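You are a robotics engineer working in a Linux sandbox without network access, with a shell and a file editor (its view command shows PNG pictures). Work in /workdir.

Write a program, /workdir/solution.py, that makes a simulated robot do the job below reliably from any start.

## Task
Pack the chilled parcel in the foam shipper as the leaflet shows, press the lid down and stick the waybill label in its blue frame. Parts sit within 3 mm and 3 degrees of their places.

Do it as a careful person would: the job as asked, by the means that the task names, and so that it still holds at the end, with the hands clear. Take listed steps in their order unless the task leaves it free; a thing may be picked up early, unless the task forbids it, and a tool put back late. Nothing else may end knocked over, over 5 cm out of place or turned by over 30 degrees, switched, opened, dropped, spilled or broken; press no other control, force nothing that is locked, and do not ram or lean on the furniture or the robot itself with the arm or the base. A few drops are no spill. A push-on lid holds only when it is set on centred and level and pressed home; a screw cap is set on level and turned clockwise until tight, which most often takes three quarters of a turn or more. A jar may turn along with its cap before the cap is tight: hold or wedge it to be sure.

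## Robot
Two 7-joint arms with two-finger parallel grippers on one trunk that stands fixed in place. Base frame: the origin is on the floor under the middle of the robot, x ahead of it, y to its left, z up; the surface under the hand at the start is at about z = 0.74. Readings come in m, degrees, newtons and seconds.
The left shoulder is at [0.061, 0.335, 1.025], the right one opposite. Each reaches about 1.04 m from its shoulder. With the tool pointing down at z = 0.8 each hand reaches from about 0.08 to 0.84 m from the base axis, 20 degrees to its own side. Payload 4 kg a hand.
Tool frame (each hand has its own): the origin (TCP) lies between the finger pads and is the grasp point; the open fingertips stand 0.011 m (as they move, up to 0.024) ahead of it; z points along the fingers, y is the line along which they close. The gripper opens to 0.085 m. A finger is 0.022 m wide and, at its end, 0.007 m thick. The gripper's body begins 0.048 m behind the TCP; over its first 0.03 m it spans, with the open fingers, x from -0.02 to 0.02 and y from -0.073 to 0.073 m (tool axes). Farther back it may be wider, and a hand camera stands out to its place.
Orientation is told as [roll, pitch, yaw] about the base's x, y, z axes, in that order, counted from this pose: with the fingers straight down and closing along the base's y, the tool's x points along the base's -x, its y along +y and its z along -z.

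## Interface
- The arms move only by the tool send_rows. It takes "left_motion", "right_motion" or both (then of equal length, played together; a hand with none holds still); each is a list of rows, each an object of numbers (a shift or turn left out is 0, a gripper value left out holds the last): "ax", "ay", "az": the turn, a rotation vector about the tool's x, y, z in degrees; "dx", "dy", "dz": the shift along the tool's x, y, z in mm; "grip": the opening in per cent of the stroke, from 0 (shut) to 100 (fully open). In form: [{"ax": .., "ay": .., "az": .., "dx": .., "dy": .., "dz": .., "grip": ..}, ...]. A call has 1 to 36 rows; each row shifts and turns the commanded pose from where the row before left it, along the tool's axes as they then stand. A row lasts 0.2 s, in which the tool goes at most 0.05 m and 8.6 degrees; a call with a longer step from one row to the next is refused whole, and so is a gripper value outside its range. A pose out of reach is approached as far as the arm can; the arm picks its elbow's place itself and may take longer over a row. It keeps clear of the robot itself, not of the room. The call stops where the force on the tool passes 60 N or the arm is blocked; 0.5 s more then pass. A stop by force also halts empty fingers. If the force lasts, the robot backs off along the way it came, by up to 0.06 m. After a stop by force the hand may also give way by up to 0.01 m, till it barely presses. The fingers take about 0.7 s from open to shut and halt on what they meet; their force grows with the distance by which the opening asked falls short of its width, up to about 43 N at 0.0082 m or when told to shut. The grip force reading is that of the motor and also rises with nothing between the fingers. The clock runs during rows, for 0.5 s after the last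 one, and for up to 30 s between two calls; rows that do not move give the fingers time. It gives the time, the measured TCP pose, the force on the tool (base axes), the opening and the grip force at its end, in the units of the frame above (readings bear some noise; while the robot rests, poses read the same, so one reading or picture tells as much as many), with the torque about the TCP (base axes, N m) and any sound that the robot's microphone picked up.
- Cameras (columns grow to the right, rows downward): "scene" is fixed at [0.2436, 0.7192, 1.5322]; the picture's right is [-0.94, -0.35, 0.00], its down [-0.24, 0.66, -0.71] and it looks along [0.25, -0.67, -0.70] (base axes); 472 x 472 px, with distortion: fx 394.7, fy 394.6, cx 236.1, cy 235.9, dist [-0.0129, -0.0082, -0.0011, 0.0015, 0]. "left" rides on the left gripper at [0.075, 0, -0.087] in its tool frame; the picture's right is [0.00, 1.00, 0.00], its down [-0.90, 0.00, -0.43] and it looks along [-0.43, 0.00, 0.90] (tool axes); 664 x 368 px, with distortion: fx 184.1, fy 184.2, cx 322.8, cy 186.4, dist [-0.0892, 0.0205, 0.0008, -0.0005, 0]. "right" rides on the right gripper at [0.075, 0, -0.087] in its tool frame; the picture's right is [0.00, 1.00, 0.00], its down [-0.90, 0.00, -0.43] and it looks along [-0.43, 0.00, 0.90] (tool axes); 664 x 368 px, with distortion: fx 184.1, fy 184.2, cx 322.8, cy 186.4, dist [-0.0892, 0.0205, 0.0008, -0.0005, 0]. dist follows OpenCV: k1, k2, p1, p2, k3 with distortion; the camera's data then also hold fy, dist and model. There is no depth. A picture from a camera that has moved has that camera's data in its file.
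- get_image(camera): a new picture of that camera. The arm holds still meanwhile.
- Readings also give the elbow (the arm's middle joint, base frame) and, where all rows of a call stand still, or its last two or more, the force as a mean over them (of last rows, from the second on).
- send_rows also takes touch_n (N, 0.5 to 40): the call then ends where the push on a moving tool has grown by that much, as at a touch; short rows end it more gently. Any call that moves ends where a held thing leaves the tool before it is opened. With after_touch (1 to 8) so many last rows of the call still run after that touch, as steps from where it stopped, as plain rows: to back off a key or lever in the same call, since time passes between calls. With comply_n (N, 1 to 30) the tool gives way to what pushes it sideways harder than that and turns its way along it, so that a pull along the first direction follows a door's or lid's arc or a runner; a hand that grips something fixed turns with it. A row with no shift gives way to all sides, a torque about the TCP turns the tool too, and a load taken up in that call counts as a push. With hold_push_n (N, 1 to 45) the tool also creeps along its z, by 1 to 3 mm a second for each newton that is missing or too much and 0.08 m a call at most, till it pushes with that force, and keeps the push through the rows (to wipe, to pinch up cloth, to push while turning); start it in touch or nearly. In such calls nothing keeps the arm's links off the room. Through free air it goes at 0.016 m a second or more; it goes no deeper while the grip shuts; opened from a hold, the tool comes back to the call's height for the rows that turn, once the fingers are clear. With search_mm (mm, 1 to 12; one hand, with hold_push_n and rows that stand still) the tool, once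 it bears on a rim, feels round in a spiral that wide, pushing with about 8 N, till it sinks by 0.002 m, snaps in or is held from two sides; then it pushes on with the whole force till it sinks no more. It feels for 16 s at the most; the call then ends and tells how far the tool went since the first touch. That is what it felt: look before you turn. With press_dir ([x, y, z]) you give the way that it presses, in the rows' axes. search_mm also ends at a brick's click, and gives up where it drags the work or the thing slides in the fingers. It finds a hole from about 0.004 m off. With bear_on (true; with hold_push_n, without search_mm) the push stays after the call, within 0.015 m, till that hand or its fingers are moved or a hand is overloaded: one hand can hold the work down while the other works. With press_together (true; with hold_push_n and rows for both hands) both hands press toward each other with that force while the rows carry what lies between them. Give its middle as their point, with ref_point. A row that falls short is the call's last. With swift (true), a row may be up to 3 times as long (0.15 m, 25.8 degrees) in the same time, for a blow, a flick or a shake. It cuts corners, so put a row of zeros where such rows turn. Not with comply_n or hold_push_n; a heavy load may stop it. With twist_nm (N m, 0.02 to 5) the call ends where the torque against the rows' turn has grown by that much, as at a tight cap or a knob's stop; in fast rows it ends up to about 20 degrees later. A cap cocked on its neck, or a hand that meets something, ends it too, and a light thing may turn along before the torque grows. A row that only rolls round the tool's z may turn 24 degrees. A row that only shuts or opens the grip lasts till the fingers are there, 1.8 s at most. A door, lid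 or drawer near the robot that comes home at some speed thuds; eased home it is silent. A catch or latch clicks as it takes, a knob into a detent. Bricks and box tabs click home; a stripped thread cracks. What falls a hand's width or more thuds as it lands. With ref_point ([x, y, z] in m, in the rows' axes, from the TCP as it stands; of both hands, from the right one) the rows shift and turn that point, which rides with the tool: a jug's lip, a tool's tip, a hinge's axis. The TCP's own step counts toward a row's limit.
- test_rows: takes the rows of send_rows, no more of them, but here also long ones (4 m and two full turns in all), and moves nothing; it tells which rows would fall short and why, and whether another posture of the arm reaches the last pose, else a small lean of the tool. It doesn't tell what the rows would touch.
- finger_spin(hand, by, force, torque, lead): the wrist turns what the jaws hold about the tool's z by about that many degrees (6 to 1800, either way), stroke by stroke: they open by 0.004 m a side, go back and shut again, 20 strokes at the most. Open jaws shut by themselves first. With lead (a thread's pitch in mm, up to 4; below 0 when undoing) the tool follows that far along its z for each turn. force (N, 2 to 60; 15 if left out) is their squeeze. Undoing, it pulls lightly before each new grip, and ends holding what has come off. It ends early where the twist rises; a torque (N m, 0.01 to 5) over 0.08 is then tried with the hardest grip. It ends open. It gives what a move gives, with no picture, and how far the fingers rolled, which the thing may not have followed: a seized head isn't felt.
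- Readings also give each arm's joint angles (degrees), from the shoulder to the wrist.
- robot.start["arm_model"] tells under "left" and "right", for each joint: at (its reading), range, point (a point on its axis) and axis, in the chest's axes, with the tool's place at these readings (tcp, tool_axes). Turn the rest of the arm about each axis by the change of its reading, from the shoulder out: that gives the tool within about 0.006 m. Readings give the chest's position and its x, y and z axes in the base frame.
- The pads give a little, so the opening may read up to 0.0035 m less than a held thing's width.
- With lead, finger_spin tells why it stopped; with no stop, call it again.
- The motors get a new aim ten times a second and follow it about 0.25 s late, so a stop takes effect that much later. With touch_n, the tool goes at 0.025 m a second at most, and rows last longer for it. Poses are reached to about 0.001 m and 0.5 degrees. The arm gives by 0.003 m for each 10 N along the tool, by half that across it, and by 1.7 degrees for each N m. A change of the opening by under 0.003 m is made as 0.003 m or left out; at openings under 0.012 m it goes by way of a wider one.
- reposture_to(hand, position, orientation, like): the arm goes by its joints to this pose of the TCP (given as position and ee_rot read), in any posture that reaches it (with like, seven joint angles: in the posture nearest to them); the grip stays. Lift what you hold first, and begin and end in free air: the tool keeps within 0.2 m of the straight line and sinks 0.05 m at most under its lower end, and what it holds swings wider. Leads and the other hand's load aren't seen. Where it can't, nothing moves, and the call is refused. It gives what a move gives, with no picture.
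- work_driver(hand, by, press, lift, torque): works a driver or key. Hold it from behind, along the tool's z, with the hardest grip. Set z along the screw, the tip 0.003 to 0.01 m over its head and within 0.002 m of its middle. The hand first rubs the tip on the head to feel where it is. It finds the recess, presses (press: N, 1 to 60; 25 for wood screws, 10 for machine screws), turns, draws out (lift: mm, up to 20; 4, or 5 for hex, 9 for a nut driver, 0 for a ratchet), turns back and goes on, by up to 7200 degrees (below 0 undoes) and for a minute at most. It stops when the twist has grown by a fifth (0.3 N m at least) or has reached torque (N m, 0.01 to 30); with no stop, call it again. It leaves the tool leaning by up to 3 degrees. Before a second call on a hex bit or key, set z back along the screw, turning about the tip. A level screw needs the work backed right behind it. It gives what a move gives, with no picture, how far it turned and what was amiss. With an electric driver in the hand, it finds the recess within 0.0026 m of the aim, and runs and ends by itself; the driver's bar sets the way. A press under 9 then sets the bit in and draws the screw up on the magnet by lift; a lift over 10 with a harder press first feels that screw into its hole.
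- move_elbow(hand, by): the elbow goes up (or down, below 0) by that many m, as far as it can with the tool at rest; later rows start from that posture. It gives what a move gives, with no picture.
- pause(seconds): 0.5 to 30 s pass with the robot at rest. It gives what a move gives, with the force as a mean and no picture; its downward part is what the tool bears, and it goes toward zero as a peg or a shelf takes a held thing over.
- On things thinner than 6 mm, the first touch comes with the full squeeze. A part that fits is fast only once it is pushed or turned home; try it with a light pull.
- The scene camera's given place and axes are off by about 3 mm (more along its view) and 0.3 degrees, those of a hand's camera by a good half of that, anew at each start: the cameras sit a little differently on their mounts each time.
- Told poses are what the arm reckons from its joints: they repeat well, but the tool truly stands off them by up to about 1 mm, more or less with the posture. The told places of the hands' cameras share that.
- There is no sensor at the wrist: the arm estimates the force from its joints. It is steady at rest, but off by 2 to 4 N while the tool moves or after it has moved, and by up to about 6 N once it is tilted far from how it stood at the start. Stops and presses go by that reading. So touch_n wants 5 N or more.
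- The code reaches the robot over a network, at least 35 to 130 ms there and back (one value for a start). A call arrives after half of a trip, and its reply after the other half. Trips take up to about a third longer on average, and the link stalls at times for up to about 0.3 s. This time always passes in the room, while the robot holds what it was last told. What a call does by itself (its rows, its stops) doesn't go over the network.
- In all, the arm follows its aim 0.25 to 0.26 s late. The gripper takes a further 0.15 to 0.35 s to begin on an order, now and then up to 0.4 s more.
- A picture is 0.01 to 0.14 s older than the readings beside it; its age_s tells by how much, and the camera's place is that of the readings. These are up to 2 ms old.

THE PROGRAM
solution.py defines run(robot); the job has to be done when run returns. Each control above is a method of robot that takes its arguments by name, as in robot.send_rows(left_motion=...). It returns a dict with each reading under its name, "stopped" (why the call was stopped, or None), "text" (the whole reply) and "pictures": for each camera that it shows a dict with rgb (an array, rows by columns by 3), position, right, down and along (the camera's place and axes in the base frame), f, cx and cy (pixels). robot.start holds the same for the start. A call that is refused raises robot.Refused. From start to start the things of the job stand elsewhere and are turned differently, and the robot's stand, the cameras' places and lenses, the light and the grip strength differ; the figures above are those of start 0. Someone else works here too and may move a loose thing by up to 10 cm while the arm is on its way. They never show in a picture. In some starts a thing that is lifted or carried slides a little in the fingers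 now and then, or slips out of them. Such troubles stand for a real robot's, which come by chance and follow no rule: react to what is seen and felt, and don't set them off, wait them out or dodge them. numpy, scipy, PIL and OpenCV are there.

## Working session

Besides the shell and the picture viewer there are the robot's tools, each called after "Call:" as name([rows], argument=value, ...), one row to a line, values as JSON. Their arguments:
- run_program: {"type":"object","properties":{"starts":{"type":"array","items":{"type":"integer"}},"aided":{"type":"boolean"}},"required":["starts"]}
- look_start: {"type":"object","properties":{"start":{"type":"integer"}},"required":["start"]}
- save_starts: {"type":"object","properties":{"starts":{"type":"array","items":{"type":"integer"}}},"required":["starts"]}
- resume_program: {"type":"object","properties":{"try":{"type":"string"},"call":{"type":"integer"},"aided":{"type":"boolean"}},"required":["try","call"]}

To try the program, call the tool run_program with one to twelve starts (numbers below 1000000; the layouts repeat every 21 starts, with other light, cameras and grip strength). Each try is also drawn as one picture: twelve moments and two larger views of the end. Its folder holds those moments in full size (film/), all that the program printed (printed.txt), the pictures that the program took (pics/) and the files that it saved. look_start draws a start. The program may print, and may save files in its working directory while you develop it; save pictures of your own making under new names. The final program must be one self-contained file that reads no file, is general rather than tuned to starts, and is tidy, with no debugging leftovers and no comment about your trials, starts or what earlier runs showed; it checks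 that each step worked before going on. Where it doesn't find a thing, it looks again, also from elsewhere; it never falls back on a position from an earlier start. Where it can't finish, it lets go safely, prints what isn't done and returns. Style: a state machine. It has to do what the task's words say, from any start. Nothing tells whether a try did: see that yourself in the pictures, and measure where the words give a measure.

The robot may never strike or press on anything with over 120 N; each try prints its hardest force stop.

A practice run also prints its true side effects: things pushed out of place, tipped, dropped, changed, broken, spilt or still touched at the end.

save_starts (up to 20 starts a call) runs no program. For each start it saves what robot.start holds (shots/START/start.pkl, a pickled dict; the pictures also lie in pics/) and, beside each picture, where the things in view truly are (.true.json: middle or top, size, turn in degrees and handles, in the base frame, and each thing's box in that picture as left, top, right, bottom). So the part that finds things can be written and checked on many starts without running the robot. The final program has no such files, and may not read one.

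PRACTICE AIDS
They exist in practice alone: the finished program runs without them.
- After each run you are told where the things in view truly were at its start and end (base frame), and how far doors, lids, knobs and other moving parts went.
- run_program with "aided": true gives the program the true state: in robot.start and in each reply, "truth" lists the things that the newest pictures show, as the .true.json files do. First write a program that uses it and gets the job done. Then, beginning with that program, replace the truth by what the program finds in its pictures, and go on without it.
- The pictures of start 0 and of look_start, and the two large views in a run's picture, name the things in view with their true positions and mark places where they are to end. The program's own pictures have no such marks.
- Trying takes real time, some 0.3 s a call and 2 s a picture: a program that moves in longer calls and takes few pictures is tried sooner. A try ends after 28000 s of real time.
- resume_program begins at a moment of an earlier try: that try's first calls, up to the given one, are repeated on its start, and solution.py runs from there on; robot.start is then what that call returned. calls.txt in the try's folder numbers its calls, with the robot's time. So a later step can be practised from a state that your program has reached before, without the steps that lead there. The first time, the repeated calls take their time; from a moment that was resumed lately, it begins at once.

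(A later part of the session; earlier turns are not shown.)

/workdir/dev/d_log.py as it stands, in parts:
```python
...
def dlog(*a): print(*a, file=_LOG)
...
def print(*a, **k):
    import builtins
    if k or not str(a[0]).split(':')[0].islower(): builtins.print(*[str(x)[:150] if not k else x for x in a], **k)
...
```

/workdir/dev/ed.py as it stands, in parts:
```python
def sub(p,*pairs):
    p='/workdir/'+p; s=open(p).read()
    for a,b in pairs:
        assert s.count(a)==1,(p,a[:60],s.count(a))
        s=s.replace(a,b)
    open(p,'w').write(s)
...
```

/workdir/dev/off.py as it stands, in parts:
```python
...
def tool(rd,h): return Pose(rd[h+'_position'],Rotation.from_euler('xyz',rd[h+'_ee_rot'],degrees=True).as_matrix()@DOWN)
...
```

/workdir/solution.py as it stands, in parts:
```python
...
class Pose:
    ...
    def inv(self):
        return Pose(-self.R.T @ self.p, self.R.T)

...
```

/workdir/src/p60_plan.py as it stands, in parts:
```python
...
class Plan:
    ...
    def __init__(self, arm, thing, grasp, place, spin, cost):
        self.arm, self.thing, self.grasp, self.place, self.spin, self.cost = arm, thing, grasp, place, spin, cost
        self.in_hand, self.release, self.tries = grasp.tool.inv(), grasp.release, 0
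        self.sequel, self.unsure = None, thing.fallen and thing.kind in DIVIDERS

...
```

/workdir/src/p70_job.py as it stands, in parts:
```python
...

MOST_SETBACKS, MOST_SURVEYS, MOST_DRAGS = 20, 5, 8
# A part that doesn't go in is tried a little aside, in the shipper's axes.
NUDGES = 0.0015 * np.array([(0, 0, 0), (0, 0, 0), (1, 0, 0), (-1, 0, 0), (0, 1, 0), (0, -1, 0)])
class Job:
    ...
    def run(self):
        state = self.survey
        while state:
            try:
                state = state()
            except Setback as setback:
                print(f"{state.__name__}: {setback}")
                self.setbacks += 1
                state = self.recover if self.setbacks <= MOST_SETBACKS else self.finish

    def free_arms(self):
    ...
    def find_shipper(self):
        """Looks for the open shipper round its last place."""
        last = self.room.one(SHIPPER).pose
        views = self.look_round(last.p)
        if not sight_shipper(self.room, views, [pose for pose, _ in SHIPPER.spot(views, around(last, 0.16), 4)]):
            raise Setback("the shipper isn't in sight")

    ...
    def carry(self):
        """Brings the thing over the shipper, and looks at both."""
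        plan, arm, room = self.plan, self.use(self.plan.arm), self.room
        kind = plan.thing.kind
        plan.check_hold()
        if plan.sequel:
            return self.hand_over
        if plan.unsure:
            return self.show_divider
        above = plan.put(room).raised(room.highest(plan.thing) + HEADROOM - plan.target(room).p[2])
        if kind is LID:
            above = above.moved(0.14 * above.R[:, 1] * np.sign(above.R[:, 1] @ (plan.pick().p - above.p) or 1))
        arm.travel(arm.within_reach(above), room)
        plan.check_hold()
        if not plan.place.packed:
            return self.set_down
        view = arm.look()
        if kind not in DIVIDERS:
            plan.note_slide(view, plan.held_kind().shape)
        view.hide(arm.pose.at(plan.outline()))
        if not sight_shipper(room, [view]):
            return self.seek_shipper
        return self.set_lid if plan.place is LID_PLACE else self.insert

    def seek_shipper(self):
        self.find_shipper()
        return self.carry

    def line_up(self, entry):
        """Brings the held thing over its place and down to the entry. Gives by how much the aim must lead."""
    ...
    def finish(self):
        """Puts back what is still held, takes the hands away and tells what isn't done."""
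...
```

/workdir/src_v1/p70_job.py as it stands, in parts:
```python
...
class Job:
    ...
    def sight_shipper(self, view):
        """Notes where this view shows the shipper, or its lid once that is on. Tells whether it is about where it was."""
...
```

```bash
cd /workdir && sed -n 301,560p src/p70*.py
```

```text
    def set_lid(self):
        """A squeezed lid is too narrow for the shipper: it is set on the bottles' caps and sinks as it is let go."""
        plan, arm = self.plan, self.plan.arm
        put, end = plan.put(self.room), plan.target(self.room).R[:, 0] * np.sign(plan.grasp.tool.p[0])
        put = put.moved(-0.0007 * end)
        put = put.moved(self.line_up(put.raised(CAPS - LEDGE + 0.008)))
        arm.line(put.raised(CAPS - LEDGE + 0.001 if plan.held_kind() is SQUEEZED_LID else 0.0), 0.003, touch_n=8)
        return self.let_go

    def let_go(self):
        plan, arm, room = self.plan, self.plan.arm, self.room
        plan.thing.pose, plan.thing.place = plan.target(room), plan.place if plan.place.packed else None
        plan.thing.fallen = False
        arm.let_go()
        clear = arm.aim.raised(plan.grasp.depth + 0.008)
        above = arm.within_reach(clear.at_height(room.highest() + 0.06))
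        arm.follow(between(arm.aim, clear, 0.012) + between(clear, above, 0.03))
        arm.grip(FULL_OPENING)
        if not plan.place.packed:
            return self.choose
        return self.inspect_lid if plan.place is LID_PLACE else self.inspect

    def inspect(self):
        """Checks that the part stands in its place; in doubt, from other sides."""
        thing, left_at, view = self.plan.thing, self.plan.thing.pose, self.plan.arm.look()
        if sight_shipper(self.room, [view]) and stands_packed(thing, view):
            return self.choose
        self.find_shipper()
        if any(stands_packed(thing, self.look_down(thing.pose.p, spin)) for spin in (0, -90)):
            return self.choose
        thing.pose, thing.place = left_at, None
        raise Setback(f"the {thing.kind.name} isn't in its place")

    # ---- the lid

    def inspect_lid(self):
        """Checks that the lid lies level and flush on the shipper. If not, it counts as loose where it lies."""
        room, lid, self.plan = self.room, self.room.one(LID), None
        fit = Fit(LID.shape, lid.pose, [self.look_down(lid.pose.p)], ANYHOW, reaches=(8, 4, 2, 2))
        pose = fit.pose if fit.good(0.7) else find_lid(self.look_round(lid.pose.p), lid.pose)
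        if pose and np.abs(pose.at(slab(SHIPPER_HALF, 0, 0))[:, 2] - TABLE - LEDGE).max() < 0.004:
            flush = Pose.flat(*pose.p[:2], TABLE, pose.yaw)
            room.move(room.one(SHIPPER), flush)
            room.move(lid, flush.raised(LEDGE))
            lid.place = LID_PLACE
            return self.choose
        lid.place = None
        self.pressed.discard(LID)
        if pose:
            room.move(lid, pose)
        else:
            room.things.remove(lid)
        raise Setback("the lid isn't seated")

    def press(self, spots, forces):
        arm, pads = easiest_press(self.room, self.free_arms(), spots)
        if not arm:
            raise Setback("the lid can't be reached")
        self.use(arm).press(pads, forces, self.room)

    def press_lid(self):
        self.press(self.room.one(LID).pose.at([(x, 0, LID_TOP) for x in (0, 0.06, -0.06)]), (35, 18, 18))
        self.pressed.add(LID)
        return self.inspect_lid

    # ---- the label

    def sight_label(self):
        """Finds the label on its feeder and learns its print."""
        room, label = self.room, self.room.one(LABEL)
        arm = self.use(min(self.arms, key=lambda arm: np.linalg.norm(arm.kinematics.shoulder - label.pose.p)))
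        arm.travel(arm.within_reach(label.pose @ Pose((-0.09, 0, 0.06), hand_axes(0, 30))), room)
        view, last = arm.look(), label.pose
        if not locate(room, label, [view]):
            room.things.remove(label)
            raise Setback("the label isn't on its feeder")
        room.dispenser = label.pose
        if apart(label.pose, last) > 0.015:
            return self.sight_label
        self.print, self.plan = Print(view, label.pose), label_plan(room, self.arms)
        if not self.plan:
            raise Setback("the label can't be reached")
        return self.pinch_label

    def pinch_label(self):
        """Takes the label by the end that stands out from the feeder."""
        plan, arm, room = self.plan, self.use(self.plan.arm), self.room
        pinch = plan.pick()
        before = pinch.moved(-0.03 * plan.thing.pose.R[:, 0])
        arm.travel(before, room, LABEL_OPENING)
        came = arm.line(pinch, 0.006, touch_n=10)
        if came:
            arm.settle(pinch)
            arm.grip(0)
        if not came or arm.width > 0.008:
            arm.grip(LABEL_OPENING)
            arm.line(before, 0.006)
            raise Setback("the fingers met the feeder")
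        arm.line(pinch.raised(0.03), 0.005)
        arm.line(arm.within_reach(before.raised(0.19)), 0.015)
        if shows_paper(arm.look(), plan.thing.pose):
            raise Setback("the label stayed on its feeder")
        arm.load = plan
        return self.post_watcher

    def post_watcher(self):
        """The free hand takes up a post from which it sees the frame, and checks that the lid is where it was."""
        plan, room, watcher = self.plan, self.room, self.free_arms()[0]
        for post in lookouts(room, watcher, plan)[2 * plan.tries:][:10]:
            path = watcher.way(post, room)
            if path and watcher.follow(path, FULL_OPENING):
                break
        else:
            raise Setback("there is no post from which to watch the label")
        if not sight_frame(watcher.look(), plan.frame(room)):
            raise Setback("the lid isn't where it was")
        return self.lay_label

    def steer_label(self, rise, looks):
        """Slides the label on its far edge till the watcher sees it in line with the frame. Tells whether it is."""
        plan, arm, room, watcher = self.plan, self.plan.arm, self.room, self.free_arms()[0]
        for _ in range(looks):
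            view = watcher.look()
            view.hide_hand(arm.pose, arm.width)
            off = self.print.match(view, plan.frame(room), max(rise, 0))
            if not off or np.linalg.norm(off.p) < 0.001 and abs(off.yaw) < 1:
                return bool(off)
            plan.shift = off.inv() @ plan.shift
            arm.line(plan.laying(room, rise), 0.003)
        return False

    def lay_label(self):
        """Sets the hanging label down on its far edge, where the glue doesn't take yet, and steers it into place."""
        plan, arm, room = self.plan, self.plan.arm, self.room
        arc = plan.arc(room, plan.hanging, STEEP)
        arm.travel(arc[0].raised(0.03), room)
        if not arm.follow(between(arm.aim, arc[0], 0.01) + arc[1:]) or not self.steer_label(STEEP, 6):
            plan.shift = Pose()
            raise Setback("the label isn't seen in line with its frame")
        return self.stick_label

    def stick_label(self):
        """Lays the label out, and draws the lower finger level from under its end, so as not to lift it."""
        plan, arm, room = self.plan, self.plan.arm, self.room
        arm.follow(plan.arc(room, STEEP, SHALLOW))
        self.steer_label(SHALLOW, 4)
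        arm.follow(plan.arc(room, SHALLOW, LAID))
        plan.thing.pose, plan.thing.place = plan.frame(room), LABEL_PLACE
        arm.let_go()
        arm.line(arm.aim.moved(-0.026 * plan.frame(room).R[:, 0]), 0.0015)
        arm.line(arm.aim.moved(-0.02 * arm.aim.R[:, 2]), 0.005)
        arm.lift(0.06)
        return self.choose

    def press_label(self):
        spots = [(x, y, 0) for x in (0.026, 0.052, 0, -0.026, -0.052) for y in (0, 0.034, -0.034)]
        self.press(self.room.one(LABEL).pose.at(spots), itertools.repeat(12))
        self.pressed.add(LABEL)
        return self.inspect_lid

    def inspect_label(self):
        """Checks that the label lies in its frame. One that is stuck amiss can only be told of."""
        label = self.room.one(LABEL)
        off = self.print.match(self.look_down(self.room.one(LID).pose.p), label.pose)
        if not off or np.linalg.norm(off.p) > 0.003 or abs(off.yaw) > 3:
            label.place = None
        return self.finish

    # ---- when a step has failed

    def recover(self):
        """Takes the hands up, and goes on with what is still held or looks for what isn't."""
        plan, room = self.plan, self.room
        for arm in self.arms:
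            arm.line(arm.within_reach(arm.aloft(arm.aim, room)), 0.012)
        if not all(arm.calibrated for arm in self.arms) or not room.one(RACK):
            return self.survey
        if plan:
            plan.tries += 1
        if room.at(LID_PLACE):
            return self.inspect_lid
        if not plan or plan.thing.place:
            return self.choose
        self.sought = plan.thing
        return self.retry if plan.arm.load else self.seek

    def retry(self):
        plan, thing = self.plan, self.plan.thing
        if not plan.is_held():
            below = plan.arm.pose @ plan.in_hand
            if plan.place.packed and apart(below, plan.target(self.room)) < 0.01:
                return self.let_go
            plan.arm.load = None
            if apart(below, thing.pose) > 0.01:
                thing.pose = Pose.flat(*below.p[:2], TABLE, below.yaw)
            return self.seek
        if plan.tries > len(NUDGES):
            plan.turn_back(self.room)
        return self.show_divider if thing.kind in DIVIDERS and plan.tries % 3 == 1 and not plan.sequel else self.carry

    def show_divider(self):
        """Shows the held divider to the other hand's camera, as its own sees it only edge on."""
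        plan, arm, room, watcher = self.plan, self.use(self.plan.arm), self.room, self.free_arms()[0]
        options = []
        for x, side, quarter in itertools.product((0.48, 0.55, 0.62), (60, 75, 90, 105), (90, -90)):
            spot, side = np.array([x, 0, 0.89]), -side * watcher.kinematics.outward
            shown = Pose.flat(*spot, side + quarter) @ plan.in_hand.inv()
            post = Pose(spot - 0.17 * heading(side) + 0.04 * UP, hand_axes(side, 60))
            cost = effort(room, arm, shown, 0.0, plan.thing) + effort(room, watcher, post, FULL_OPENING, None)
            options.append((cost, shown, post))
        _, shown, post = min(options, key=first)
        arm.travel(shown, room)
        plan.check_hold()
        watcher.travel(post, room)
        view = watcher.look()
        align_on_finger(view, arm.pose, arm.width)
        view.hide_hand(arm.pose, arm.width)
        plan.note_slide(view, plan.thing.kind.outline)
        plan.unsure = False
        return self.carry

    def seek(self):
        """Looks for a thing that was moved or has fallen."""
        room, thing, self.plan = self.room, self.sought, None
        if thing.kind is LID:
            return self.inspect_lid
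        views = self.review(thing.middle())
        if thing.kind not in DIVIDERS and not thing.fallen and locate(room, thing, views, 0.2):
            return self.choose
        look = LOOKS[thing.kind]
        pose = look.find(views, room, around(thing.pose, 0.2), thing)
        if pose and apart(pose, thing.pose) > 0.06:
            pose = look.find(self.review(pose.at(look.middle)), room, around(pose, 0.12), thing)
        if not pose:
            room.things.remove(thing)
            return self.look_again
        thing.pose, thing.fallen = pose, thing.kind in DIVIDERS or pose.tilt > 1 or pose.p[2] > TABLE + 0.001
        return self.choose

    def finish(self):
        """Puts back what is still held, takes the hands away and tells what isn't done."""
        room = self.room
        for arm in self.arms:
            with contextlib.suppress(Setback):
                if arm.load:
                    back = arm.load.turn_back(room)
                    arm.travel(back.raised(0.04), room)
                    arm.line(back, 0.004, touch_n=8)
                    arm.let_go()
                arm.retire(room)
        missing = collections.Counter(place.kind for place in PACKING + [LABEL_PLACE] if not room.at(place))
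        undone = [f"{kind.name} not in place ({count} of {STOCK[kind]})" for kind, count in missing.items()]
        undone += [f"{kind.name} not pressed down" for kind in (LID, LABEL) if kind not in self.pressed]
        print("Not done: " + "; ".join(undone) if undone else "The parcel is packed, shut and labelled.")


def run(robot):
    Job(robot).run()
```

```bash
cd /workdir/dev && cat ev2.py && python3 ev2.py 070 2>&1 | head -80; ls ../runs | tail -5; ls ../runs/070* | head -30
```

```text
from off import *
import re
NM={'long divider':LONG_DIVIDER,'short divider':SHORT_DIVIDER,'chilli sauce bottle':CHILLI,'honey bottle':HONEY,'ice brick':BRICK}
for d in sum([sorted(glob.glob('/workdir/runs/%s*'%r),key=lambda d:int(d.split('start')[1])) for r in sys.argv[1:]],[]):
    if not os.path.exists(d+'/pics.pkl'): print(d,'no pics'); continue
    P=load_pics(d); log=open(d+'/log.txt').read(); dev={}; lab=lid=None
    for n,l in P.items():
        T=l[4] or []; N={t['name']:t for t in T}; sh=N.get('foam shipper')
        if l[0]=='pulltest': break
        if 'waybill label' in N and 'foam lid' in N:
            a,b=N['waybill label'],N['foam lid']; lab=(np.round(tpose(b).local(a['centre'])[:2]*1000,1).tolist(),wrap(a['yaw']+90-b['yaw'],180))
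        if not sh: continue
        if 'foam lid' in N: lid=(np.round((tpose(sh).local(N['foam lid']['centre'])-[0,0,0.091])*1000,1).tolist(),N['foam lid']['tilt'])
        if 'S' not in dev: dev['S']=sh['yaw']
        F=tpose(sh)
        if abs(wrap(F.yaw-dev['S']))>90: F=F@Pose.flat(0,0,0,180)
        for t in T:
            k=NM.get(t['name'])
            if not k: continue
            q=F.local(t['centre'])
            for i,p in enumerate(PACKING):
                e=q-p.pose.at([0,0,k.height/2])
                if p.kind is k and np.hypot(*e[:2])<0.02 and abs(e[2])<0.02:
                    dev[i]=(np.linalg.norm(e)*1000,np.round(e*1000,1).tolist(),abs(wrap(tpose(t).yaw-F.yaw-p.pose.yaw,180)) if k.period else 0,t['tilt'],t['name'])
    dev.pop('S',None); w=max(dev.values(),default=None)
    pull=re.findall(r'truth foam shipper .*? tilt (\S+) (\[.*?\])',log.split('== pulltest')[1]) if '== pulltest' in log else None
    print(os.path.basename(d),'t',re.findall(r'== end t(\S+)',log),'parts',len(dev),'worst %.1f %s %s'%(w[0],w[1],w[4][:5]) if w else '','ang',max((max(v[2],v[3]) for v in dev.values()),default=0),'lid',lid,'label',lab,'pull',pull and pull[-1],'repos',log.count(' repos '))
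    for m in re.findall(r'!! setback (.*)',log): print('      !',m[:100])
    if 'Traceback' in log: print(log[log.index('Traceback'):][-400:])
070_start12 t ['595.7'] parts 13 worst 2.3 [1.9, 1.4, 0.0] chill ang 1.0 lid ([0.7, 1.2, -0.0], 0) label ([0.0, 0.0], 0.0) pull None repos 0
070_start55 t ['651.8'] parts 13 worst 1.6 [-1.3, -1.0, 0.0] honey ang 1.4210854715202004e-14 lid ([0.1, -1.0, -0.0], 0) label ([1.1, -0.9], 0.0) pull None repos 0
      ! the right arm was stopped on its way
      ! the right arm was stopped on its way
070_start58 t ['653.2'] parts 13 worst 1.4 [-0.7, 1.2, 0.0] chill ang 1.4210854715202004e-14 lid ([0.0, 0.0, -0.0], 0) label ([1.0, 0.0], 0.0) pull None repos 0
      ! the left arm was stopped on its way
070_start61 t ['753.8'] parts 13 worst 2.7 [-1.9, 1.9, 0.0] honey ang 1.0 lid ([0.0, 1.0, -0.0], 0) label ([-0.0, -1.0], 0.0) pull None repos 0
      ! the long divider doesn't go in
      ! the chilli sauce bottle doesn't go in
      ! the right arm was stopped on its way
      ! the ice brick doesn't go in
      ! the left arm was stopped on its way
      ! the lid isn't seated
070_start63 t ['748.6'] parts 13 worst 1.9 [-0.6, 1.8, 0.0] honey ang 1.0 lid ([0.0, 0.0, -0.0], 0) label ([0.0, 0.0], 0.0) pull None repos 0
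      ! the ice brick doesn't go in
      ! the ice brick doesn't go in
      ! the ice brick doesn't go in
      ! the ice brick doesn't go in
      ! the ice brick doesn't go in
      ! the ice brick doesn't go in
      ! the ice brick doesn't go in
      ! the ice brick doesn't go in
070_start67 t ['602.1'] parts 13 worst 1.4 [0.8, -1.2, 0.0] chill ang 0.0 lid ([0.0, 0.0, -0.0], 0) label ([1.0, -0.0], 0.0) pull None repos 0
070_start68 t ['595.0'] parts 13 worst 1.8 [1.2, -1.3, 0.0] short ang 1.0 lid ([0.0, 0.0, -0.0], 0) label ([2.0, 0.2], 1.0) pull None repos 0
070_start69 t ['616.1'] parts 13 worst 2.0 [-1.0, 1.7, 0.0] ice b ang 0.9999999999999858 lid ([-1.0, 0.1, -0.0], 0) label ([-1.0, 0.1], 0.0) pull None repos 0
070_start70 t ['638.3'] parts 13 worst 2.2 [0.3, 2.1, 0.0] chill ang 1.0000000000000284 lid ([1.0, -0.0, -0.0], 0) label ([1.0, -0.0], 1.0) pull None repos 0
      ! the left arm was stopped on its way
      ! the lid isn't seated
070_start71 t ['673.5'] parts 13 worst 2.2 [-1.0, -2.0, 0.0] ice b ang 0.9999999999999858 lid ([-0.9, 0.4, -0.0], 0) label ([0.4, 0.9], -1.0) pull None repos 0
      ! the right arm was stopped on its way
      ! the right arm was stopped on its way
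      ! the chilli sauce bottle doesn't go in
070_start72 t ['627.7'] parts 13 worst 2.2 [1.2, 1.8, 0.0] honey ang 1.0 lid ([1.1, 0.9, -0.0], 0) label ([-0.9, 1.1], -1.0) pull None repos 0
      ! the ice brick doesn't go in
070_start73 t ['614.9'] parts 13 worst 2.7 [2.5, 1.0, 0.0] ice b ang 0.0 lid ([1.1, 0.9, -0.0], 0) label ([1.1, 0.9], 0.0) pull None repos 0
      ! the ice brick met something above its place
070_start70
070_start71
070_start72
070_start73
071_start63
../runs/070_start12:
calls.txt
film
film.png
log.txt
pics
pics.pkl
printed.txt
snap
solution.py

../runs/070_start55:
calls.txt
film
film.png
log.txt
pics
pics.pkl
printed.txt
snap
solution.py

../runs/070_start58:
calls.txt
film
film.png
log.txt
pics
pics.pkl
printed.txt
```

```bash
cd /workdir && cp -r src src_v5 && cat dev/d_log.py | head -120
```

```text
# ================= development wrapper (not part of the final program) =================
import pickle, time, traceback, os, sys
_LOG = open('log.txt', 'w', buffering=1)
def dlog(*a): print(*a, file=_LOG)
NAMES = {SHIPPER: 'foam shipper', LID: 'foam lid', LABEL: 'waybill label', CHILLI: 'chilli sauce bottle', HONEY: 'honey bottle',
         BRICK: 'ice brick', LONG_DIVIDER: 'long divider', SHORT_DIVIDER: 'short divider'}
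def print(*a, **k):
    import builtins
    if k or not str(a[0]).split(':')[0].islower(): builtins.print(*[str(x)[:150] if not k else x for x in a], **k)
def r1(v, k=1000): return np.round(np.array(v) * k, 1).tolist()
class Spy:
    def __init__(s, robot, n0=0):
        s._r, s.Refused, s.start, s.n, s.truth, s.pics, s.state, s.job = robot, robot.Refused, robot.start, n0, robot.start.get('truth'), [], '', None
        s.first = {}; s.last = ''; s.end = Pose()
    def __getattr__(s, name):
        f = getattr(s._r, name)
        def call(**kw):
            forced = False
            if name == 'send_rows' and DROP and s.job and s.job.plan and s.job.plan.arm.load and (s.job.plan.arm.hand + '_motion') in kw:
                key = s.job.plan.arm.hand + '_motion'; k = DROP(s.job, s, kw[key])
                if k is not None:
                    k = min(k, len(kw[key]) - 1); m = [dict(x) for x in kw[key][:k + 3]]; m += [{} for _ in range(k + 9 - len(m))]
                    m[k]['grip'] = min(100, 100 * (s.job.plan.arm.width + 0.006) / 0.085); m[k + 4]['grip'] = 0
                    kw = {key: m}; forced = True; dlog('  FORCED DROP', s.job.plan.thing.kind.name, 'row', k)
            r = f(**kw); s.n += 1
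            if forced: r['stopped'] = 'forced'
            if name == 'get_image':
                s.truth = r.get('truth')
                s.pics.append((s.state, kw['camera'], r['pictures'][kw['camera']], {k: v for k, v in s.job.link.readings.items() if k not in ('pictures', 'truth', 'arm_model')}, s.truth, s.n))
                with open('pics.pkl', 'ab') as fh: pickle.dump(s.pics.pop(), fh)
                s.report(kw['camera'])
            elif name == 'test_rows':
                if 'fall short' in r['text']: dlog('  #%d test' % s.n, r['text'][:230])
            else:
                h = kw.get('hand') or ('left' if 'left_motion' in kw else 'right')
                if h + '_position' in r:
                    extra = [l for l in r['text'].split('\n') if l and not any(l.startswith(k) for k in ('clock', 'left_', 'right_', 'chest', 'left joints', 'right joints'))]
                    dlog('  #%d t%.1f %s %s n%d' % (s.n, r['clock'], name[:5], h[0], len(kw.get(h + '_motion', []))), r[h + '_position'], 'F', r[h + '_contact_force'], 'w', r[h + '_gripper_width'], r[h + '_grasp_force'],
                         'q', np.round(r[h + '_joint angles']).astype(int).tolist(), ' '.join(extra)[:200])
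            return r
        return call
    def true(s, thing, near):
        T = [t for t in s.truth or [] if t['name'] == NAMES.get(thing.kind)]
        return min(T, key=lambda t: np.linalg.norm(np.array(t['centre']) - near), default=None)
    def report(s, cam):
        job = s.job; plan = job.plan
        msg = '  #%d pic %s' % (s.n, cam)
        lab = isinstance(plan, LabelPlan)
        if lab: s.end = plan.end; plan = None
        if s.truth and not plan and job.room.at(LID_PLACE):
            T = {t['name']: t for t in s.truth}; a, b = T.get('waybill label'), T.get('foam lid')
            if a and b:
                fr = (job.room.one(LID).pose @ s.end).R
                msg += ' | label-lid %s yaw %.1f tilt %s z %s lid tilt %s' % (r1((np.array(a['centre']) - b['centre']) @ fr), wrap(a['yaw'] + 90 - b['yaw'], 180), a['tilt'], a['foot_top_z'], b['tilt'])
            if b: msg += ' | lid true-believed %s' % r1(np.array(b['centre']) - job.room.one(LID).pose.at([0, 0, 0.037]))
        if s.truth and plan:
            th = plan.thing; held = bool(plan.arm.load)
            pose = plan.arm.pose @ plan.in_hand if held else th.pose
            mid = pose.at([0, 0, th.kind.height / 2]); t = s.true(th, mid)
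            if t:
                frame = plan.arm.pose.R if held else job.room.one(SHIPPER).pose.R if th.place else np.eye(3)
                yaw = wrap(t['yaw'] + (90 if th.kind in (BRICK, LABEL) else 0) - pose.yaw, 180) if th.kind.period else 0
                msg += ' | true-believed %s %s yaw %.1f tilt %s' % ('tool' if held else 'box' if th.place else 'base', r1((np.array(t['centre']) - mid) @ frame), yaw, t['tilt'])
            sh = job.room.one(SHIPPER); t = s.true(sh, sh.pose.p)
            if t: msg += ' | shipper %s %.1f' % (r1((np.array(t['centre']) - sh.pose.p)[:2]), wrap(t['yaw'] - sh.pose.yaw, 180))
        dlog(msg)
_fit_init = Fit.__init__
def _fit(self, shape, guess, *a, **k):
    _fit_init(self, shape, guess, *a, **k)
    fr = sys._getframe(1)
    if fr.f_code.co_name == '<genexpr>': fr = sys._getframe(2)
    caller = fr.f_code.co_name
    if caller not in ('find', '<listcomp>', 'racked', 'find_rack', 'find_lid') and not (caller == 'note_slide' and self.share < 0.45):
        R = fr.f_locals['tool'].R if caller == 'note_slide' else np.eye(3)
        if caller == 'note_slide': guess = fr.f_locals['held']
        dlog('     fit[%s] share %.2f n%d shift %s turn %.1f' % (caller, self.share, self.seen, r1((self.pose.p - guess.p) @ R), self.pose.angle_to(guess)))
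Fit.__init__ = _fit
_match = Print.match
_minimize = optimize.minimize
class optimize:
    @staticmethod
    def minimize(*a, **k):
        r = _minimize(*a, **k); dlog('     match', np.round(r.x, 1).tolist(), round(float(-r.fun), 2)); return r
def _m(self, *a, **k):
    return _match(self, *a, **k)
Print.match = _m
KIND_LIST = [SHIPPER, LID, LABEL, RACK, CHILLI, HONEY, BRICK, LONG_DIVIDER, SHORT_DIVIDER]
class Pk(pickle.Pickler):
    def persistent_id(s, o):
        if isinstance(o, Kind): return ('kind', o.name)
        if isinstance(o, Place) and o in PACKING: return ('place', PACKING.index(o))
        if o is LABEL_PLACE: return ('labelplace', 0)
        if isinstance(o, View): return ('none', 0)
        if isinstance(o, Link): return ('link', 0)
        if type(o).__name__ in ('Pose', 'Thing', 'Room', 'Arm', 'Kinematics', 'Plan', 'Grasp', 'Place') and False: return None
class Un(pickle.Unpickler):
    def persistent_load(s, p): return [k for k in KIND_LIST if k.name == p[1]][0] if p[0] == 'kind' else PACKING[p[1]] if p[0] == 'place' else LABEL_PLACE if p[0] == 'labelplace' else None if p[0] == 'none' else s.link
    def find_class(s, m, n): return globals()[n] if n in globals() and isinstance(globals()[n], type) else super().find_class(m, n)
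def snapshot(job, state, n):
    import types
    mod = sys.modules.setdefault(Pose.__module__, types.ModuleType(Pose.__module__))
    for k, v in globals().items():
        if isinstance(v, type) and v.__module__ == Pose.__module__: setattr(mod, k, v)
    os.makedirs('snap', exist_ok=True)
    with open('snap/%04d_%s.pkl' % (n, state), 'wb') as f:
        Pk(f).dump({k: v for k, v in job.__dict__.items() if not callable(v)})
RESUME = None; STOP_AT = None; HOOK = None; DROP = None
def run(robot):
    spy = Spy(robot)
    if RESUME:
        spy.n = int(os.path.basename(RESUME[0]).split('_')[0])
        job = Job.__new__(Job); link = Link(spy); u = Un(open(RESUME[0], 'rb')); u.link = link
        job.__dict__.update(dict(views={}, print=None, pressed=set(), surveys=1)); job.__dict__.update(u.load()); job.link = link
        if job.__dict__.get('lid_pressed'): job.pressed.add(LID)
        for t in job.room.things: t.__dict__.setdefault('fallen', False)
        if job.plan:
            job.plan.__dict__.setdefault('sequel', None); job.plan.__dict__.setdefault('unsure', False)
        job.__dict__.setdefault('drags', 0)
```

```bash
cd /workdir && cat dev/ed.py; cat lg.sh; ./lg.sh 070_start63 | grep -n "== \|!!" | sed -n 60,150p | cut -c1-110
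```

```text
def sub(p,*pairs):
    p='/workdir/'+p; s=open(p).read()
    for a,b in pairs:
        assert s.count(a)==1,(p,a[:60],s.count(a))
        s=s.replace(a,b)
    open(p,'w').write(s)
def cut(p,a,b,new):
    p='/workdir/'+p; s=open(p).read(); i=s.index(a); j=s.index(b,i) if b else len(s)
    open(p,'w').write(s[:i]+new+s[j:])
#!/bin/bash
# lg.sh run [from [to]] : compact log
f=$(ls -d /workdir/runs/$1*|head -1)/log.txt
sed 's/ q \[[^]]*\]//; s/ \[0.273, 0.156, 0.0[0-9]*\]//; s/; the commanded pose.*//' $f | cut -c1-${W:-170} | sed -n "${2:-1},${3:-\$}p"
279:== approach #180 t259.6 chilli sauce bottle right pitch 0 lean 0 depth 19 cost 1
282:== take #183 t263.0 
287:== carry #187 t268.9 
295:== insert #190 t272.7 
299:== let_go #193 t281.3 
304:== inspect #196 t285.7 
308:== choose #197 t285.7 
309:== approach #197 t285.7 ice brick left pitch 29 lean 0 depth 18 cost 14
313:== take #202 t292.8 
319:== carry #207 t299.1 
328:== insert #210 t303.7 
332:== let_go #213 t312.4 
337:== inspect #216 t316.9 
341:== choose #217 t316.9 
342:== approach #217 t316.9 ice brick left pitch 10 lean 0 depth 18 cost 12
345:== take #220 t320.5 
350:== carry #224 t326.1 
359:== insert #227 t330.2 
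362:== let_go #229 t337.8 
367:== inspect #232 t342.3 
371:== choose #233 t342.3 
372:== approach #233 t342.3 ice brick left pitch 0 lean 0 depth 18 cost 9
376:== take #237 t347.4 
381:== carry #241 t352.9 
390:== insert #244 t356.8 
393:== let_go #246 t364.6 
398:== inspect #249 t369.0 
402:== choose #250 t369.0 
403:== approach #250 t369.0 ice brick left pitch 29 lean 0 depth 28 cost 4
406:== take #253 t372.1 
411:== carry #257 t378.7 
419:== insert #260 t381.9 
423:!! setback the ice brick doesn't go in
424:== recover #263 t390.3 
427:== retry #265 t394.2 
428:== carry #265 t394.2 
436:== insert #268 t395.4 
440:!! setback the ice brick doesn't go in
441:== recover #271 t403.4 
444:== retry #273 t407.3 
445:== carry #273 t407.3 
453:== insert #276 t408.3 
456:!! setback the ice brick doesn't go in
457:== recover #278 t415.9 
460:== retry #280 t419.8 
461:== carry #280 t419.8 
468:== insert #283 t420.8 
472:!! setback the ice brick doesn't go in
473:== recover #286 t429.6 
476:== retry #288 t433.6 
477:== carry #288 t433.6 
485:== insert #291 t434.6 
490:!! setback the ice brick doesn't go in
491:== recover #295 t444.3 
494:== retry #297 t448.2 
495:== carry #297 t448.2 
503:== insert #300 t449.2 
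507:!! setback the ice brick doesn't go in
508:== recover #303 t458.0 
511:== retry #305 t461.9 
512:== carry #305 t461.9 
520:== insert #308 t462.9 
523:!! setback the ice brick doesn't go in
524:== recover #310 t470.5 
527:== retry #312 t474.4 
528:== carry #312 t474.4 
541:== insert #315 t476.8 
544:!! setback the ice brick doesn't go in
545:== recover #317 t485.1 
548:== retry #319 t489.0 
549:== carry #319 t489.0 
561:== insert #322 t490.0 
565:== let_go #325 t498.9 
570:== choose #328 t503.1 
571:== approach #328 t503.1 ice brick left pitch 29 lean 0 depth 28 cost 4
574:== take #331 t504.5 
579:== carry #335 t510.9 
587:== insert #338 t514.2 
591:== let_go #341 t522.7 
596:== choose #344 t526.9 
597:== approach #344 t526.9 ice brick left pitch 0 lean 0 depth 18 cost 9
600:== take #347 t531.0 
605:== carry #351 t536.6 
614:== insert #354 t540.0 
618:== let_go #357 t548.6 
623:== inspect #360 t553.0 
627:== choose #361 t553.0 
628:== approach #361 t553.0 lid left pitch 0 lean 0 depth 17 cost 0
631:== take #364 t555.0 
637:== carry #369 t562.5 
645:== set_lid #372 t566.5 
```

```bash
cd /workdir && sed -n 120,175p dev/d_log.py
```

```text
        job.__dict__.setdefault('drags', 0)
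        if hasattr(job.room, 'furniture'): job.room.furniture[0] = (Pose(), [TRUNK])
        job.__dict__.setdefault('sought', job.plan and job.plan.thing)
        for a in job.arms: a.calibrated = True; a.__dict__.setdefault('load', None)
        if not hasattr(job.room, 'furniture'):
            rack = job.room.one(RACK).pose
            job.room.furniture = [(Pose(), [TRUNK]), (rack @ LEAFLET_FOOT, [LEAFLET]), (rack, NEXT_STATIONS + [BACK_WALL])]
    else:
        job = Job(spy)
    spy.job = job
    def traced(name):
        f = getattr(Job, name)
        def state():
            spy.state = name; t0 = time.process_time()
            p = job.plan
            dlog('== %s #%d t%.1f %s' % (name, spy.n, job.link.readings.get('clock', 0), ('%s %s pitch %d lean %d depth %d cost %.0f' % (p.thing.kind.name, p.arm.hand, np.degrees(np.arcsin(p.grasp.tool.R[2, 0])), p.grasp.tipped.tilt, p.grasp.depth * 1000, p.cost)) if p and name == 'approach' else ''))
            if name == 'choose' and spy.last == 'seek':
                th = job.sought; t = spy.true(th, th.middle())
                dlog('     FOUND', th.kind.name, th.middle().round(3).tolist(), 'tilt %.0f' % th.pose.tilt, th.fallen, t and ('err', r1(t['centre'] - th.middle()), 'tilt', t['tilt']))
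            spy.last = name
            if name == 'let_go': dlog('     LETGO', r1((p.arm.pose.p - p.put(job.room).p) @ job.room.one(SHIPPER).pose.R))
            if name in SNAP_STATES: snapshot(job, name, spy.n)
            if STOP_AT and STOP_AT(job, name): return None
            try:
                return f(job)
            except Setback as e:
                dlog('!! setback', e); raise
        state.__name__ = name
        return state
    for name in STATE_NAMES:
        if hasattr(Job, name): setattr(job, name, traced(name))
    try:
        if HOOK: HOOK(job, spy)
        else: run_from(job, RESUME[1]) if RESUME else job.run()
    except Exception:
        dlog(traceback.format_exc()); print(traceback.format_exc()[-600:])
    dlog('== end t%.1f' % job.link.readings.get('clock', 0))
def run_from(job, name):
    real = job.survey
    def once():
        job.survey = real
        return getattr(job, name)
    job.survey = once
    job.run()
STATE_NAMES = 'survey take_stock seek choose approach take hand_over drag carry insert set_down set_lid let_go inspect inspect_lid press_lid recover retry show_divider seek_shipper sight_label pinch_label post_watcher lay_label stick_label press_label inspect_label finish'.split()
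SNAP_STATES = 'choose recover seek hand_over drag pinch_label post_watcher lay_label stick_label show_divider'.split()
def tr(spy, *names):
    for t in spy.truth or []:
        if t['name'] in names: dlog('     truth', t['name'], t['centre'], 'yaw', t['yaw'], 'tilt', t['tilt'], t['foot_top_z'], t['size'])
def snap_path(run, n):
    import glob
    return glob.glob('/workdir/runs/%s/snap/%04d_*.pkl' % (run, n))[0]
def relink(job, spy):
    job.link = Link(spy)
    for a in job.arms: a.link = job.link
```

```bash
cd /workdir/dev && python3 - <<'E'
from ed import *
sub('src/p70_job.py',
("MOST_SETBACKS, MOST_SURVEYS, MOST_DRAGS = 20, 5, 8\n", "MOST_STEPS, MOST_SETBACKS, MOST_SURVEYS, MOST_DRAGS = 500, 20, 5, 8\n"),
("""        state = self.survey
        while state:
            try:
                state = state()
            except Setback as setback:
                print(f"{state.__name__}: {setback}")
                self.setbacks += 1
                state = self.recover if self.setbacks <= MOST_SETBACKS else self.finish
""",
"""        state, steps = self.survey, 0
        while state:
            try:
                state = state()
            except (Setback, ValueError) as setback:
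                print(f"{state.__name__}: {setback}")
                state = self.recover
                self.setbacks += 1
            steps += 1
            if state and (steps > MOST_STEPS or self.setbacks > MOST_SETBACKS):
                return self.finish()
"""),
("""    A step that fails raises a Setback, which leads to the state `recover`.\"\"\"""",
 """    A step that fails, or whose pictures give nothing to reckon with, leads to the state `recover`.\"\"\""""),
("""        if not sight_shipper(room, [view]):
            return self.seek_shipper
""","""        if not sight_shipper(room, [view]) and plan.searches < 2:
            return self.seek_shipper
"""),
("""    def seek_shipper(self):
        self.find_shipper()
""","""    def seek_shipper(self):
        \"\"\"The free hand looks for the shipper, as the one that carries doesn't see it.\"\"\"
        self.plan.searches += 1
        self.find_shipper()
"""))
sub('src/p60_plan.py',
("        self.in_hand, self.release, self.tries = grasp.tool.inv(), grasp.release, 0\n",
 "        self.in_hand, self.release, self.tries, self.searches = grasp.tool.inv(), grasp.release, 0, 0\n"))
sub('dev/d_log.py',
("job.plan.__dict__.setdefault('sequel', None);","job.plan.__dict__.setdefault('searches', 0); job.plan.__dict__.setdefault('sequel', None);"),
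("""            except Setback as e:
                dlog('!! setback', e); raise
""","""            except Setback as e:
                dlog('!! setback', e); raise
            except ValueError:
                dlog(traceback.format_exc()); raise
"""))
E
cd /workdir && ./mk.sh && sed -n '/^    def run(self)/,/def free_arms/p' solution.py
```

```text
    def run(self):
        state, steps = self.survey, 0
        while state:
            try:
                state = state()
            except (Setback, ValueError) as setback:
                print(f"{state.__name__}: {setback}")
                state = self.recover
                self.setbacks += 1
            steps += 1
            if state and (steps > MOST_STEPS or self.setbacks > MOST_SETBACKS):
                return self.finish()

    def free_arms(self):
```

```bash
cd /workdir/dev && python3 - <<'E'
from ed import *
sub('src/p70_job.py',
("""            with contextlib.suppress(Setback):
                if arm.load:
""","""            with contextlib.suppress(Setback, ValueError):
                if arm.load:
"""))
E
cd /workdir && ./mk.sh
```

```text
(no output)
```

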